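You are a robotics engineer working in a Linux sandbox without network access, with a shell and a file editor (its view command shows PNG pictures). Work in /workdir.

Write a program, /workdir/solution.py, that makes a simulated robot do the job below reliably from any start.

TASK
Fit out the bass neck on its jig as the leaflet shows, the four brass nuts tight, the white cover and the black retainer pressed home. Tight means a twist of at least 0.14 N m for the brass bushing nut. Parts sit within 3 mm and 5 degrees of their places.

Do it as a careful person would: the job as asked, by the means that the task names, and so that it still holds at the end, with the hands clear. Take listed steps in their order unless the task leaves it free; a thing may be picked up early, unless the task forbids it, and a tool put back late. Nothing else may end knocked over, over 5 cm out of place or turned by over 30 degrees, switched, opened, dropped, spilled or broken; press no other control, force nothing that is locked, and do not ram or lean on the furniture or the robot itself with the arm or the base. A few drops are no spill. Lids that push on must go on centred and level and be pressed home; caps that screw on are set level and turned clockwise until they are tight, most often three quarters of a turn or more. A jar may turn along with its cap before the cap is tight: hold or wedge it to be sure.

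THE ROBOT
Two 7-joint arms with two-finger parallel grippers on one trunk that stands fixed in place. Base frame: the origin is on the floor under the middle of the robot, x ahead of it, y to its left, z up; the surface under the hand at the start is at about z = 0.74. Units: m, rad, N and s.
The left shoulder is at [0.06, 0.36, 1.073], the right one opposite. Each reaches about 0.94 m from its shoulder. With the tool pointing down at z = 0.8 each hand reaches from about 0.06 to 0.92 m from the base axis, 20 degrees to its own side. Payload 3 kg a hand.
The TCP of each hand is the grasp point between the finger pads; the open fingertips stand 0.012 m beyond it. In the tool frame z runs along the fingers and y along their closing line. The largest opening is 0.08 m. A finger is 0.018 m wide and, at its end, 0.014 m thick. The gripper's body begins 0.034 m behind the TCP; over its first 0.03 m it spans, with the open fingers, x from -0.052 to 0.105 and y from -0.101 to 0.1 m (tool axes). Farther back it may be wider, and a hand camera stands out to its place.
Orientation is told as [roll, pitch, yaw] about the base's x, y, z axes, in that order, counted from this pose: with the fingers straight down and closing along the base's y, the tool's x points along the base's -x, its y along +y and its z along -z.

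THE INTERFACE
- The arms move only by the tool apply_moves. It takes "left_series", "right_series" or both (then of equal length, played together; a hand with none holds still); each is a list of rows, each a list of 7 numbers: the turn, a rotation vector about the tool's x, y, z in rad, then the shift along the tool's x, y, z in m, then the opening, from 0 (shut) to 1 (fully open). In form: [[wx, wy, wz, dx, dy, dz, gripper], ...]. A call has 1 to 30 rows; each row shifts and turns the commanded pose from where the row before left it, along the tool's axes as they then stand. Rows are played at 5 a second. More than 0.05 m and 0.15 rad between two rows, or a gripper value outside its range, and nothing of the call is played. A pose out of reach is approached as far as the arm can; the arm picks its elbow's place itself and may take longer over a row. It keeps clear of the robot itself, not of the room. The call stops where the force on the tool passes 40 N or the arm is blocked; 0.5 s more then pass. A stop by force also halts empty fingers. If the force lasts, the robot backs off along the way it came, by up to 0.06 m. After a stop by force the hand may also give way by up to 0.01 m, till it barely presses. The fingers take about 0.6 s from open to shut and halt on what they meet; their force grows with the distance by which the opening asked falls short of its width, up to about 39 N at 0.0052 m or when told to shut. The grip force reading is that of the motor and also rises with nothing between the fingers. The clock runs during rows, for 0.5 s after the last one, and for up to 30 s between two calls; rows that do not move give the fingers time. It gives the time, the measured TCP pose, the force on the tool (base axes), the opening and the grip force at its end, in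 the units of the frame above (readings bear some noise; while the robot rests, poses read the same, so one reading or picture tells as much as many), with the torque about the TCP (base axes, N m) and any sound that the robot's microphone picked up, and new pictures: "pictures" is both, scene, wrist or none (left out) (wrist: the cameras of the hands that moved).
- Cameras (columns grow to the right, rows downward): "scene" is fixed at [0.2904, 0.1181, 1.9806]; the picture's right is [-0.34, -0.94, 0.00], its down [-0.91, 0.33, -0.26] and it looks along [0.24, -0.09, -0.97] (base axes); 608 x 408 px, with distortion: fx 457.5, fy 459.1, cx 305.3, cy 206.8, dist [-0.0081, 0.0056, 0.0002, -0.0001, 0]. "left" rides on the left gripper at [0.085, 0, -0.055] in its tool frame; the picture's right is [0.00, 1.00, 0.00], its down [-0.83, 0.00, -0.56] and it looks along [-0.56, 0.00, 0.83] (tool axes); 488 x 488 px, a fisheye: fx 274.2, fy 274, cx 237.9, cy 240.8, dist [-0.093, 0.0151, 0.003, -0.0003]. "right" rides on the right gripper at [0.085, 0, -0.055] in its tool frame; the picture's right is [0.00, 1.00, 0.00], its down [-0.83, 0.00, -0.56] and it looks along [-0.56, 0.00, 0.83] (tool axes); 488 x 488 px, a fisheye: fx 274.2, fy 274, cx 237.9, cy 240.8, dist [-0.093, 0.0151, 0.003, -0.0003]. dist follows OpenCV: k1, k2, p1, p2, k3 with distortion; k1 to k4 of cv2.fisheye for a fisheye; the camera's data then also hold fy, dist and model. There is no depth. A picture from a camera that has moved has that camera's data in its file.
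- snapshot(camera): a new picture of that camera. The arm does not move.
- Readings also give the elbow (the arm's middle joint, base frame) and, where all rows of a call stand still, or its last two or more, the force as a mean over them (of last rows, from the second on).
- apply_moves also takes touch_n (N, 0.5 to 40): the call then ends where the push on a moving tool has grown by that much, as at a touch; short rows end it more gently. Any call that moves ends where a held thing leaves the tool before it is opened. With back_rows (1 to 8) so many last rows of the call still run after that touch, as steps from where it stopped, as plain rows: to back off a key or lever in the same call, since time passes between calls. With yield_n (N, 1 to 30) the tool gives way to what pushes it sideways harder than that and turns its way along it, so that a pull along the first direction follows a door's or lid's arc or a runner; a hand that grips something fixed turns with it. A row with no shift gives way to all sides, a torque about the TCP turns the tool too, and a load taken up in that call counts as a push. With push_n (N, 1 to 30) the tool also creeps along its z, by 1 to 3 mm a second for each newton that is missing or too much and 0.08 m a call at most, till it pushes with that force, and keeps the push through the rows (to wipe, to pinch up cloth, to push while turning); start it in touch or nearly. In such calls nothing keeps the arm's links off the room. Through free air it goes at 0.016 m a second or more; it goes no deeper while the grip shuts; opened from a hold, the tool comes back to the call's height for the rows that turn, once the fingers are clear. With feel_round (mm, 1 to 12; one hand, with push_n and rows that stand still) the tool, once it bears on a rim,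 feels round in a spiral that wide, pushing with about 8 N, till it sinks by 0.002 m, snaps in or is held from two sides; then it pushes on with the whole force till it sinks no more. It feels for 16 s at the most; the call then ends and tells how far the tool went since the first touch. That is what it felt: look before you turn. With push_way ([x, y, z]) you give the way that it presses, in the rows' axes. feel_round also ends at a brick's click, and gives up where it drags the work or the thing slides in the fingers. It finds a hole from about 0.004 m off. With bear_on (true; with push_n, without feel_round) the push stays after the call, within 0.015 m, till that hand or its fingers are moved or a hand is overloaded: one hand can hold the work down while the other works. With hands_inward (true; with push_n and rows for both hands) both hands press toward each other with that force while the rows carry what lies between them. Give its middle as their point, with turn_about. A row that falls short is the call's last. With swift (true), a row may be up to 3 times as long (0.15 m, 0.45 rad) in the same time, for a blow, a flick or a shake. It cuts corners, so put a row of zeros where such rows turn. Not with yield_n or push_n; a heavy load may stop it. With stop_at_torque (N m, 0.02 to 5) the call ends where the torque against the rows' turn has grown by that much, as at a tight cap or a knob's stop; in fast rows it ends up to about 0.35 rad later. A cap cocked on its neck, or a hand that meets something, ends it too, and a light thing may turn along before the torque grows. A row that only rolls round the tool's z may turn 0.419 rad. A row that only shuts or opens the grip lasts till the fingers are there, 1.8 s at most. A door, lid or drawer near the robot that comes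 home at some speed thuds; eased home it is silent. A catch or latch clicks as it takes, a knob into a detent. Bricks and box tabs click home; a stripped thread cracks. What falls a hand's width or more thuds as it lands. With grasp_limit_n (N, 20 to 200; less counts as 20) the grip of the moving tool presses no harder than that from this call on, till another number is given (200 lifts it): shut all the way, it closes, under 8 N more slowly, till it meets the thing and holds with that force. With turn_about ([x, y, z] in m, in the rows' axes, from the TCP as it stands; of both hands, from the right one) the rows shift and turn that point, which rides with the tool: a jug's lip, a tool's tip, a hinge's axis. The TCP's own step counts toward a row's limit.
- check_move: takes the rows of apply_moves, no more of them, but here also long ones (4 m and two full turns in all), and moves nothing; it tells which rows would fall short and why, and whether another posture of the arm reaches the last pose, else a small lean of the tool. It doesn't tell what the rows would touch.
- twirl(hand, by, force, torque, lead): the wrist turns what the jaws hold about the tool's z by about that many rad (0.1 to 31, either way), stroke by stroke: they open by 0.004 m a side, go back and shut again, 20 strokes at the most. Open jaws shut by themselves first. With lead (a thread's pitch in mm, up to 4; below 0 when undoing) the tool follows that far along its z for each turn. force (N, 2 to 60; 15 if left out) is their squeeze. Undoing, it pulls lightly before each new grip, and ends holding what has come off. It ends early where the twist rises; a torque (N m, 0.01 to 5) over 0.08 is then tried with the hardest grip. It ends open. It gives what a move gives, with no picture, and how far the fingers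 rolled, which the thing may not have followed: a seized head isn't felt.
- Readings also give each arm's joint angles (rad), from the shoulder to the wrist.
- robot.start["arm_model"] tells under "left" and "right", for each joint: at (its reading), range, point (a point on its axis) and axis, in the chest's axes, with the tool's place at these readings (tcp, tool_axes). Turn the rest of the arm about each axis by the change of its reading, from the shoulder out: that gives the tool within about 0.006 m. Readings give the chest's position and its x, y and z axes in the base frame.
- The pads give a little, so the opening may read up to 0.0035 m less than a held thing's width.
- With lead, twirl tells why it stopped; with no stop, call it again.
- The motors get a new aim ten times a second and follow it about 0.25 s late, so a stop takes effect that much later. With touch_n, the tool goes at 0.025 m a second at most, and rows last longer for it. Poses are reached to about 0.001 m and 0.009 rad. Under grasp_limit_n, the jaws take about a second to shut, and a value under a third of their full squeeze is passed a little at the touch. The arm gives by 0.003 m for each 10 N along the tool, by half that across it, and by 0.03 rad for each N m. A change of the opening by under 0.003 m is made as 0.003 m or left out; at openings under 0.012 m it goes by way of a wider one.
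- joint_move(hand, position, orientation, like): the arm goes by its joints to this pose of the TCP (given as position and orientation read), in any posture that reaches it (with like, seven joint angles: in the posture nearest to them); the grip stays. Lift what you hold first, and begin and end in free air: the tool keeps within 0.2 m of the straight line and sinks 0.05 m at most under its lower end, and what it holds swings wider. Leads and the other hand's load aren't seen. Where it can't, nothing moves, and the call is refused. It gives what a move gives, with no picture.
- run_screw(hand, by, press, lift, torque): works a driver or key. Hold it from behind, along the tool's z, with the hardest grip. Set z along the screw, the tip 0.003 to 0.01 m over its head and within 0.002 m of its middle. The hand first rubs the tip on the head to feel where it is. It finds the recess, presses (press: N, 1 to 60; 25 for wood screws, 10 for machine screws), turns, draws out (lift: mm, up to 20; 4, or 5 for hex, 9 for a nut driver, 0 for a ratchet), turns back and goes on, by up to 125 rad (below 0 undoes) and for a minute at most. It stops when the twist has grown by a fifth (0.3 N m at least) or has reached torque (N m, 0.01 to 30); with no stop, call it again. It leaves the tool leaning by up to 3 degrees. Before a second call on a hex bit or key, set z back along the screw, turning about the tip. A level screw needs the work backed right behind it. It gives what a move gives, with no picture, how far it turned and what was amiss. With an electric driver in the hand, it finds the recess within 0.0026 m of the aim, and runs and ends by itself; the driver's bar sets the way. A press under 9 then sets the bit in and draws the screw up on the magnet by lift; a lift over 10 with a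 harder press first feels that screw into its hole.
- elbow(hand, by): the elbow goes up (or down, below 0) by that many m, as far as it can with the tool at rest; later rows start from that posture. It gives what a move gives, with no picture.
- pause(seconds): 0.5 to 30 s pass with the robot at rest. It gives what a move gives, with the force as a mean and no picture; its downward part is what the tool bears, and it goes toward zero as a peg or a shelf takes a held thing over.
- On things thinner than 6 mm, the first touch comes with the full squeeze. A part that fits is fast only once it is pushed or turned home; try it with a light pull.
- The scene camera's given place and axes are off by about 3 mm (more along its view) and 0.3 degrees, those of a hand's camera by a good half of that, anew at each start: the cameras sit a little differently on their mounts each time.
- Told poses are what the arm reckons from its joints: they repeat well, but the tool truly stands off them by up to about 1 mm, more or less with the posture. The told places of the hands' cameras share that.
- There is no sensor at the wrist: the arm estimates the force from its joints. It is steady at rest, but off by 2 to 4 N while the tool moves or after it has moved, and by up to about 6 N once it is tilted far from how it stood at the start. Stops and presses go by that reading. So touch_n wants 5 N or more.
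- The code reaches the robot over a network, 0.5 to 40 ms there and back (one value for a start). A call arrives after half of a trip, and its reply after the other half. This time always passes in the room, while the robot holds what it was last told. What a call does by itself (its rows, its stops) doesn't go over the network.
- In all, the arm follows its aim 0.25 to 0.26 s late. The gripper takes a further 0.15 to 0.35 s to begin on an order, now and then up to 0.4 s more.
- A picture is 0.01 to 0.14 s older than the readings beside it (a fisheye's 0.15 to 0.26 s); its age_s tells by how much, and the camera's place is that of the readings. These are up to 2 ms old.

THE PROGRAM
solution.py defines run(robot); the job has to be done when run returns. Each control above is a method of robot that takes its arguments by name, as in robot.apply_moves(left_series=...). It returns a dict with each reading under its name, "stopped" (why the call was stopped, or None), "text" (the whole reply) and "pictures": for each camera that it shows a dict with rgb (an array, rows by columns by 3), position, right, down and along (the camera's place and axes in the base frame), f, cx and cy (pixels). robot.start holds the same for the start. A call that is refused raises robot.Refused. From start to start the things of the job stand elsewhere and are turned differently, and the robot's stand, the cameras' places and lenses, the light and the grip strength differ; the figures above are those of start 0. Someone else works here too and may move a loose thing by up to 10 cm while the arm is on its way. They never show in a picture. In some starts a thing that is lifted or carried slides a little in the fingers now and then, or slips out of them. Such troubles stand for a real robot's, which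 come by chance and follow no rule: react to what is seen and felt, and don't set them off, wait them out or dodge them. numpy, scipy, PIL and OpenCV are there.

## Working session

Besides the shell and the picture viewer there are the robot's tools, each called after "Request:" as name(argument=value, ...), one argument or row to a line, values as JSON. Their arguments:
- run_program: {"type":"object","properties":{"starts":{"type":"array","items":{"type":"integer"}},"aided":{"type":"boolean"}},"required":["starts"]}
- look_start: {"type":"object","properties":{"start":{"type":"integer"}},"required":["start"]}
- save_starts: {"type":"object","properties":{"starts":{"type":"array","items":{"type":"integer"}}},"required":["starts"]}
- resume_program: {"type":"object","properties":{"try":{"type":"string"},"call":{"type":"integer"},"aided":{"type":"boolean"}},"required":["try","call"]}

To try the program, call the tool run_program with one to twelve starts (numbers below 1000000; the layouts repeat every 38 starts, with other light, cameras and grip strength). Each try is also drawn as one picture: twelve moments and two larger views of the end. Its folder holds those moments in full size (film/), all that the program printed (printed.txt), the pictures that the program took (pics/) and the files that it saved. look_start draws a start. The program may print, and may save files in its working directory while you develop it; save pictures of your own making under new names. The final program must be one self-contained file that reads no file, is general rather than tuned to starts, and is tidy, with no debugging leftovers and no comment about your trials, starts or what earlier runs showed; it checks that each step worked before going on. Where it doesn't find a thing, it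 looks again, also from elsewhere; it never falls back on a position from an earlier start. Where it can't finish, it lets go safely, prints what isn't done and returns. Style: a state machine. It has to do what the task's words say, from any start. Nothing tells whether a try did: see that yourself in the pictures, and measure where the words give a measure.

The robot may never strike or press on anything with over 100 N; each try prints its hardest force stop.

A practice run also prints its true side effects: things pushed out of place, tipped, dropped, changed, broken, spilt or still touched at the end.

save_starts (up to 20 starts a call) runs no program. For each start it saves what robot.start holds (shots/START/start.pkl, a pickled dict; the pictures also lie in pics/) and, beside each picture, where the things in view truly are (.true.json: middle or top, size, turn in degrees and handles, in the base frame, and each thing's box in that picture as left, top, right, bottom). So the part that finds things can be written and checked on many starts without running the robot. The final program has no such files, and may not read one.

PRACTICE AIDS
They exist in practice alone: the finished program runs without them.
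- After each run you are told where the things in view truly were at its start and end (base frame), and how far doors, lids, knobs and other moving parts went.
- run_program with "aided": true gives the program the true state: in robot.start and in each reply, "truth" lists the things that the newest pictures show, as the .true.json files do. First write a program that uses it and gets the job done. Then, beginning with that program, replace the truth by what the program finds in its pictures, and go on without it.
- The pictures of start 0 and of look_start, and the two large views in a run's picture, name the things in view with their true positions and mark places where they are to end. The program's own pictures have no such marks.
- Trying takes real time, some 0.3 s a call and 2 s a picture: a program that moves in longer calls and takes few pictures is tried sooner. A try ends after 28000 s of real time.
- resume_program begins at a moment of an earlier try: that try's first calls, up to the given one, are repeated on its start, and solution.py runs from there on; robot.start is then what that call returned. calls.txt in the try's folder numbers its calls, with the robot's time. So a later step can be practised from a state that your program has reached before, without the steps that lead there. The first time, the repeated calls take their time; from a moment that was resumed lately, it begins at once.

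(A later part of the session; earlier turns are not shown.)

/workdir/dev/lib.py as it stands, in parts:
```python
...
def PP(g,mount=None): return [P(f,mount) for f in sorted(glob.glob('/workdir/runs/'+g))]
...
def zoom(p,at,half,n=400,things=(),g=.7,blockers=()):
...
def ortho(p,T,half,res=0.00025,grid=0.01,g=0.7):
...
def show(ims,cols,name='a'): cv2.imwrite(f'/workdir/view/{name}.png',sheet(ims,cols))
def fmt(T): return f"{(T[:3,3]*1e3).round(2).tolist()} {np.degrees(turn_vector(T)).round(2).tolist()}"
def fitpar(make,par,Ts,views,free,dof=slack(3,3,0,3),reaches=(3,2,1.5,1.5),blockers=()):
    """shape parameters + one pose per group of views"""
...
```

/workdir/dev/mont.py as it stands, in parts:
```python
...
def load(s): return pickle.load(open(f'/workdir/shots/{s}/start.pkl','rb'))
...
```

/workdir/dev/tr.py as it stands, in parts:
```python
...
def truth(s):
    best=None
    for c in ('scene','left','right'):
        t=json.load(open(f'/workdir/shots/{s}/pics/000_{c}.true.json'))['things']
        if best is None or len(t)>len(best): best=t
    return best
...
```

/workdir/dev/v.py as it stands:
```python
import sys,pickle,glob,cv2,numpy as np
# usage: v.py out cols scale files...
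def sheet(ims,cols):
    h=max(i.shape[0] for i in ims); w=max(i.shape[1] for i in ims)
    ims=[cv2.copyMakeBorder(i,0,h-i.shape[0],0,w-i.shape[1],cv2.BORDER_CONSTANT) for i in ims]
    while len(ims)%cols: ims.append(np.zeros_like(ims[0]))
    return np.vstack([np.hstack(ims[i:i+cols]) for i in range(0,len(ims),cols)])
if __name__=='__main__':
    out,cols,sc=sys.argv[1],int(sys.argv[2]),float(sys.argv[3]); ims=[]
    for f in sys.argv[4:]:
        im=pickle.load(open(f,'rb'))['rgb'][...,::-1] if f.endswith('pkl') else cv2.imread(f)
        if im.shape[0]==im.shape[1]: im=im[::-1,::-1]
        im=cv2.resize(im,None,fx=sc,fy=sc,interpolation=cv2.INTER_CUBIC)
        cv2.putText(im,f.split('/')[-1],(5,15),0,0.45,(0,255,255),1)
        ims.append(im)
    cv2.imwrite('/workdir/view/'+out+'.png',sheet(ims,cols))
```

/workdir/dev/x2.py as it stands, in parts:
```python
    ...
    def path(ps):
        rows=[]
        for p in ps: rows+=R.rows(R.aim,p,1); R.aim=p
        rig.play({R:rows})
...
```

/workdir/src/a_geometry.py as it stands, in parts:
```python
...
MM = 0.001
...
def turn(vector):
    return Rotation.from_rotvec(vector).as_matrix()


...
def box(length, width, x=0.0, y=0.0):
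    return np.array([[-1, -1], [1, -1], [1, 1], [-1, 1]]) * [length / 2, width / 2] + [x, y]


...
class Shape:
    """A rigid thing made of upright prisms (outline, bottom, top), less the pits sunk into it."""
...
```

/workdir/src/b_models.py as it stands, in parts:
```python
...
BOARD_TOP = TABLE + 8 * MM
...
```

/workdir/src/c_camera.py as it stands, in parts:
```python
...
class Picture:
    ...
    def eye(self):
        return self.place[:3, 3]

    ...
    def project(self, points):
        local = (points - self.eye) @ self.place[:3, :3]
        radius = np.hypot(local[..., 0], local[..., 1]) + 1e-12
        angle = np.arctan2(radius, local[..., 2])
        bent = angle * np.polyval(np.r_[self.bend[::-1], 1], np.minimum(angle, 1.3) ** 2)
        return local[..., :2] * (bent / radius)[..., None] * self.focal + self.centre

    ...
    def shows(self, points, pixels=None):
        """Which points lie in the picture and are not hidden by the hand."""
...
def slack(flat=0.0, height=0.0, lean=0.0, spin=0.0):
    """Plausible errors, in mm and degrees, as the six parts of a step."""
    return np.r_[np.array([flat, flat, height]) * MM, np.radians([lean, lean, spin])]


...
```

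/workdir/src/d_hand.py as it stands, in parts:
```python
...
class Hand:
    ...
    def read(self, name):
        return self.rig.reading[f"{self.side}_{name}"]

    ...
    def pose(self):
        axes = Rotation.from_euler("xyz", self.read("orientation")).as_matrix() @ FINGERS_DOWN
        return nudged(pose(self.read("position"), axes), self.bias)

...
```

View /workdir/view/a.png

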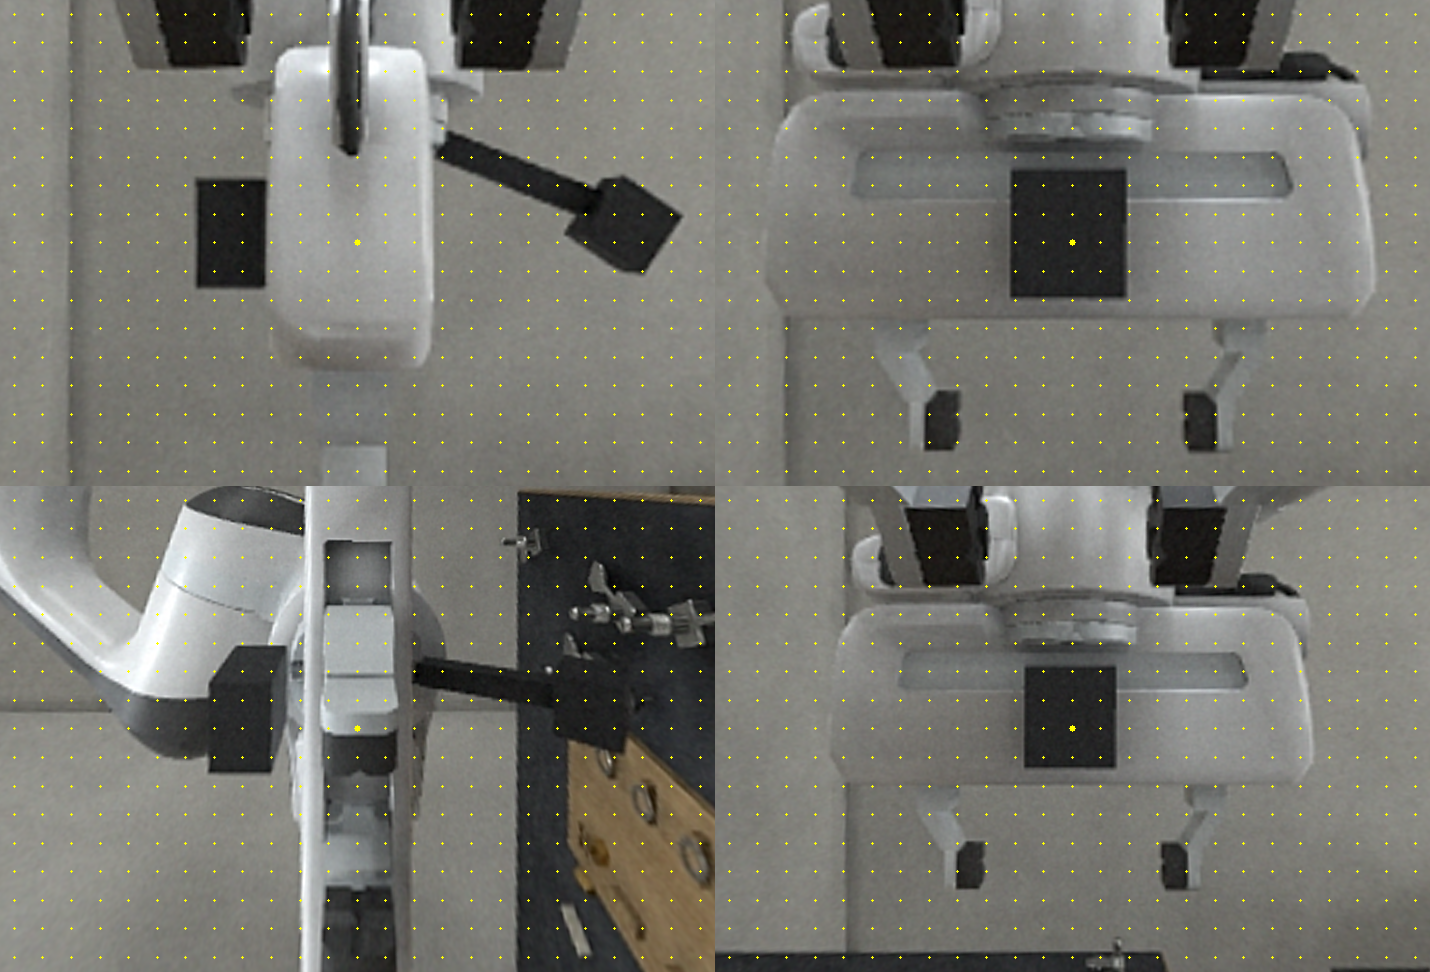

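```bash
cd /workdir && cat >> dev/lib.py <<'E'
_C={}
def data(s):
    """calibrated pictures, plate and start truth of a data run"""
    f=f'/workdir/dev/cal{s}.pkl'
    V=[v for v in PP(f'018_start{s}/p0*right.pkl',np.eye(4))]
    if not os.path.exists(f):
        import re,ast
        t=open(f'/workdir/runs/018_start{s}/printed.txt').read(); a=[ast.literal_eval(x) for x in re.findall(r'\[[^\]]*\]',t.split('\n')[0])]
        pickle.dump((pose(np.array(a[0])*MM,turn(np.radians(a[1]))),pose(np.array(a[2])*MM,turn(np.radians(a[3])))),open(f,'wb'))
    G,m=pickle.load(open(f,'rb'))
    for v in V: v.place=v.told@m
    from tr import truth
    T=truth(s)
    if s==2: V=V[:-5]
    return V,G,T
STARTS=(2,9,10,12,15,18,19,20,21,24,25,32)
E
python3 - <<'E'
import sys; sys.path.insert(0,'dev')
from lib import *
ims=[]
for s,n in ((2,'bras'),(9,'bone'),(10,'trus'),(12,'roun'),(15,'trus'),(20,'roun'),(24,'roun'),(25,'trus'),(19,'roun'),(32,'bras')):
    V,G,T=data(s); t=max([t for t in T if t['name'][:4]==n],key=lambda t:t['tilt']); c=np.array(t['centre'])
    sv=sorted([v for v in V[6:12] if v.shows(c[None])[0]],key=lambda v:np.linalg.norm(v.eye-c))[:2]
    cl=sorted([v for v in V[12:] if v.shows(c[None])[0]],key=lambda v:np.linalg.norm(v.project(c)-v.centre))[:3]
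    ims+=[zoom(v,c,.03,150,g=.6) for v in (sv*2)[:2]+cl]
show(ims,10)
E
```

```text
(no output)
```

View /workdir/view/a.png

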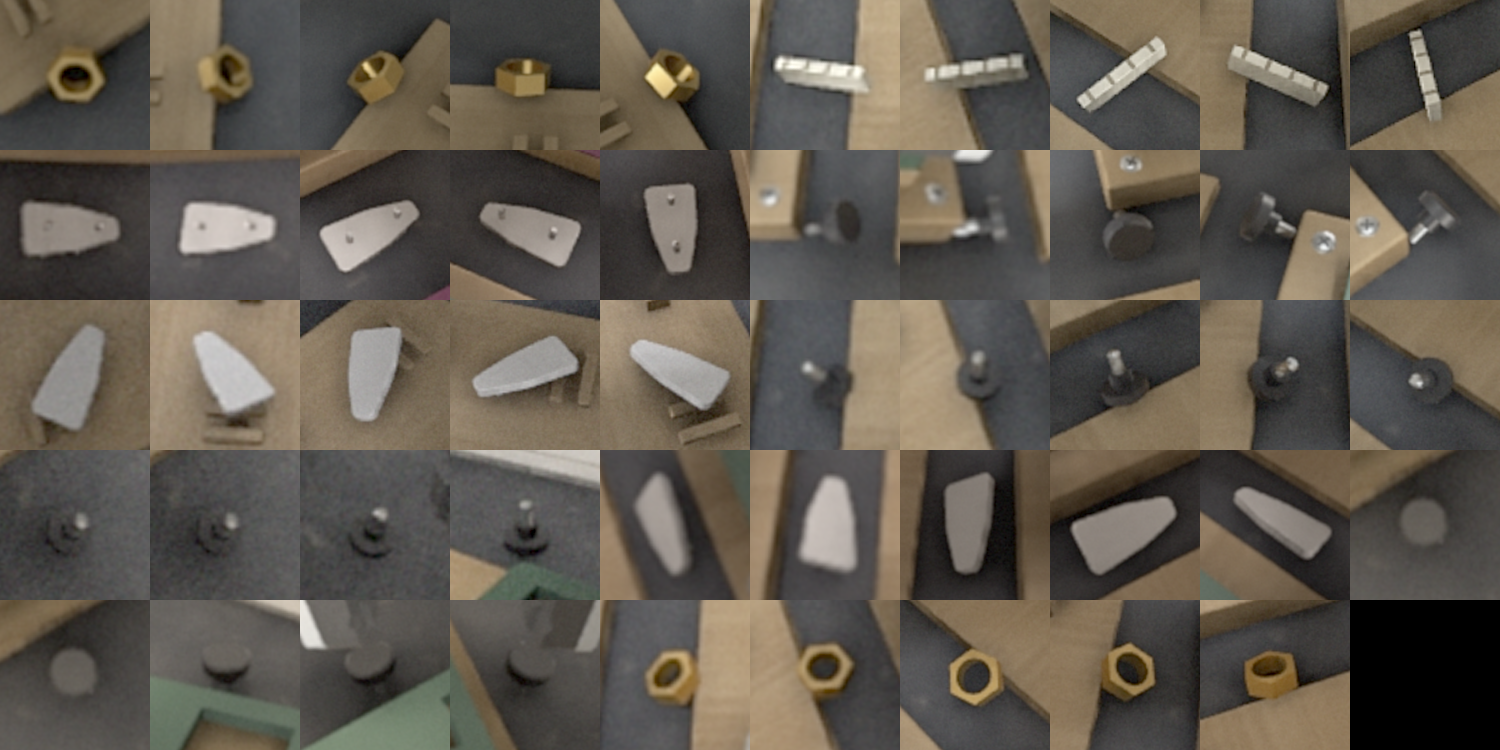

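```bash
cd /workdir && python3 - <<'E'
import sys; sys.path.insert(0,'dev')
from lib import *
V,G,T=data(10)
W=np.array([t['centre'] for t in T if 'washer' in t['name']]); c=W.mean(0)
B=pose([c[0]+.048,c[1],BOARD_TOP],yaw=-math.pi/2)
ims=[ortho(V[i],B@pose([0,0,z]),(.125,.095),.00035,g=.7) for i,z in ((10,0),(9,0.0),(7,.008))]
ims.append(ortho(V[11],pose([*G[:2,3],.758],G[:3,:3]),(.125,.095),.00035))
show(ims,2)
E
```

```text
(no output)
```

View /workdir/view/a.png

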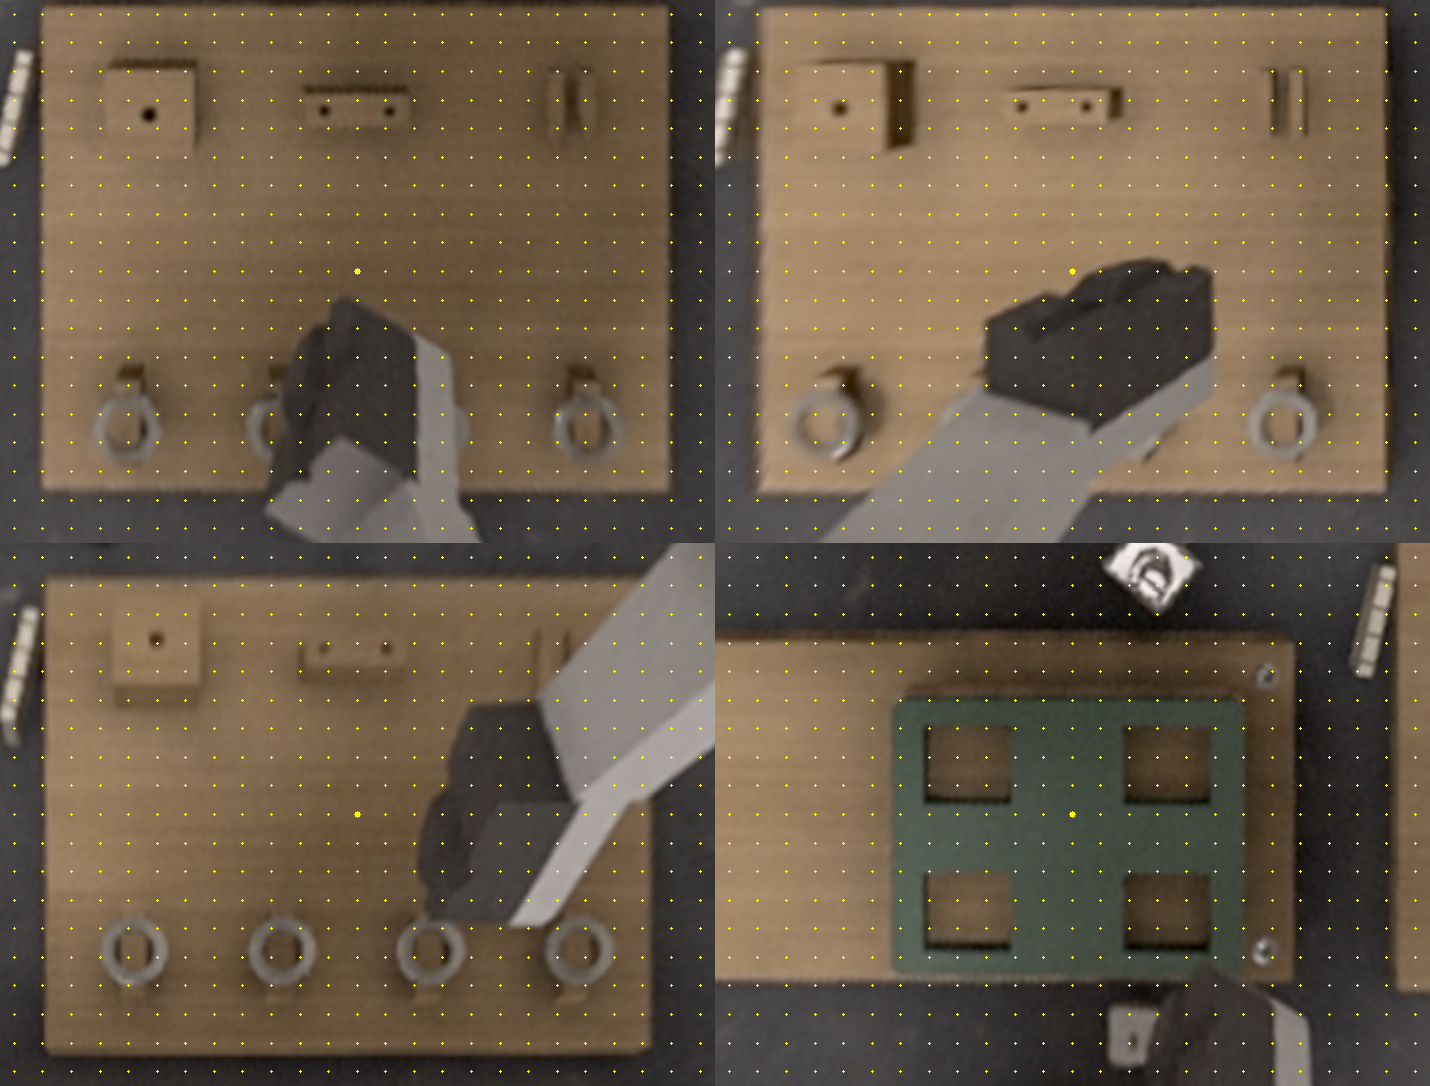

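```bash
cd /workdir && cat > dev/m9.py <<'E'
import sys; sys.path.insert(0,'dev')
from lib import *
def mk(p): return Shape([(box(p['L'],p['W']),-8,0),(box(p['bs'],p['bs'],p['bx'],p['by']),0,p['bh']),(box(p['cl'],p['cw'],0,p['by']),0,p['ch'])]+[(box(p['rw'],p['rl'],p['rx']+s*p['rd'],p['by']),0,p['rh']) for s in(-1,1)]+[(box(p['ww'],p['wl'],x,p['wy']),0,p['wh']) for x in(-78,-26,26,78)],cell=.5,spacing=2.37)
par=dict(L=218,W=170,bs=30,bx=-70,by=49,bh=13,cl=36,cw=10,ch=8,rw=4,rl=24,rx=70,rd=5,rh=5,ww=9,wl=28,wy=-56,wh=8)
Ts=[];Vs=[]
for s in (2,9,10,15,32,20):
    V,G,T=data(s); c=np.array([t['centre'] for t in T if 'washer' in t['name']]).mean(0)
    Ts.append(pose([c[0]+.056,c[1],BOARD_TOP],yaw=-math.pi/2)); Vs.append(V[1:])
par,Ts=fitpar(mk,par,Ts,Vs,list(par),reaches=(4,3,2,1.5,1.5))
for T in Ts: print(fmt(T))
def mj(p): return Shape([(box(p['x1']+300,p['W'],(p['x1']-300)/2),-35.5,p['top']),(box(p['rl'],p['rw']),p['top'],-5.5)],cell=.5,spacing=3.37)
D=[data(s) for s in (2,9,10,15,32,20)]
fitpar(mj,dict(x1=76,W=118,top=-17.5,rl=115,rw=90),[d[1] for d in D],[d[0][1:] for d in D],['x1','W','top','rl','rw'],dof=slack(.1,0,0,.01),reaches=(4,3,2,1.5))
E
python3 dev/m9.py; python3 - <<'E'
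import sys; sys.path.insert(0,'/workdir/dev')
from lib import *
ims=[]
for s in STARTS:
    V,G,T=data(s); 
    tint=np.median(V[0].rgb[100:300,100:380].reshape(-1,3)+10,0)
    print(s,tint.round(0),[np.median(v.rgb[100:300,100:380].reshape(-1,3)+10,0).round(0).tolist() for v in (V[8],V[9])])
    if s in (9,19,21,25):
      for v in (V[7],V[10]):
        im=np.log((cv2.GaussianBlur(v.rgb,(0,0),.7)+10)/tint); l=im.mean(2); c=im[...,0]-im[...,2]
        ims+=[cv2.applyColorMap(np.clip((c+.3)/1.8*255,0,255).astype(np.uint8),cv2.COLORMAP_TURBO)[40:400,60:430],cv2.applyColorMap(np.clip((l+.6)/2.4*255,0,255).astype(np.uint8),cv2.COLORMAP_TURBO)[40:400,60:430]]
show(ims,4)
E
```

```text
{'L': 219.69, 'W': 169.61, 'bs': 29.92, 'bx': -70.08, 'by': 52.07, 'bh': 10.98, 'cl': 35.87, 'cw': 11.05, 'ch': 7.84, 'rw': 5.73, 'rl': 23.05, 'rx': 71.27, 'rd': 3.57, 'rh': 4.24, 'ww': 8.66, 'wl': 29.26, 'wy': -54.83, 'wh': 7.78} support 0.705
[629.49, -254.41, 747.99] [-0.0, -0.0, -90.01]
[730.27, -304.3, 747.83] [-0.0, -0.0, -90.01]
[680.1, -153.97, 747.23] [0.0, 0.0, -89.95]
[630.45, -154.27, 747.54] [0.0, 0.0, -89.97]
[679.01, -204.47, 747.84] [0.0, 0.0, -89.95]
[678.93, -302.95, 747.46] [0.0, 0.0, -89.94]
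{'x1': 77.37, 'W': 119.58, 'top': -18.41, 'rl': 115.19, 'rw': 89.54} support 0.629
2 [63. 65. 65.] [[43.0, 44.0, 45.0], [37.0, 38.0, 38.0]]
9 [74. 70. 67.] [[50.0, 51.0, 52.0], [44.0, 45.0, 45.0]]
10 [56. 53. 52.] [[44.0, 42.0, 42.0], [41.0, 38.0, 37.0]]
12 [74. 75. 75.] [[57.0, 58.0, 58.0], [47.0, 46.0, 46.0]]
15 [53. 54. 58.] [[43.0, 44.0, 48.0], [42.0, 42.0, 45.0]]
18 [48. 49. 47.] [[41.0, 41.0, 41.0], [37.0, 37.0, 36.0]]
19 [78. 70. 63.] [[52.0, 50.0, 47.0], [47.0, 45.0, 43.0]]
20 [73. 73. 75.] [[50.0, 51.0, 53.0], [43.0, 44.0, 44.0]]
21 [51. 50. 50.] [[42.0, 42.0, 42.0], [33.0, 33.0, 33.0]]
24 [69. 65. 63.] [[44.0, 43.0, 43.0], [39.0, 39.0, 38.0]]
25 [64. 57. 54.] [[48.0, 46.0, 46.0], [35.0, 33.0, 33.0]]
32 [62. 61. 61.] [[50.0, 49.0, 50.0], [42.0, 41.0, 40.0]]
```

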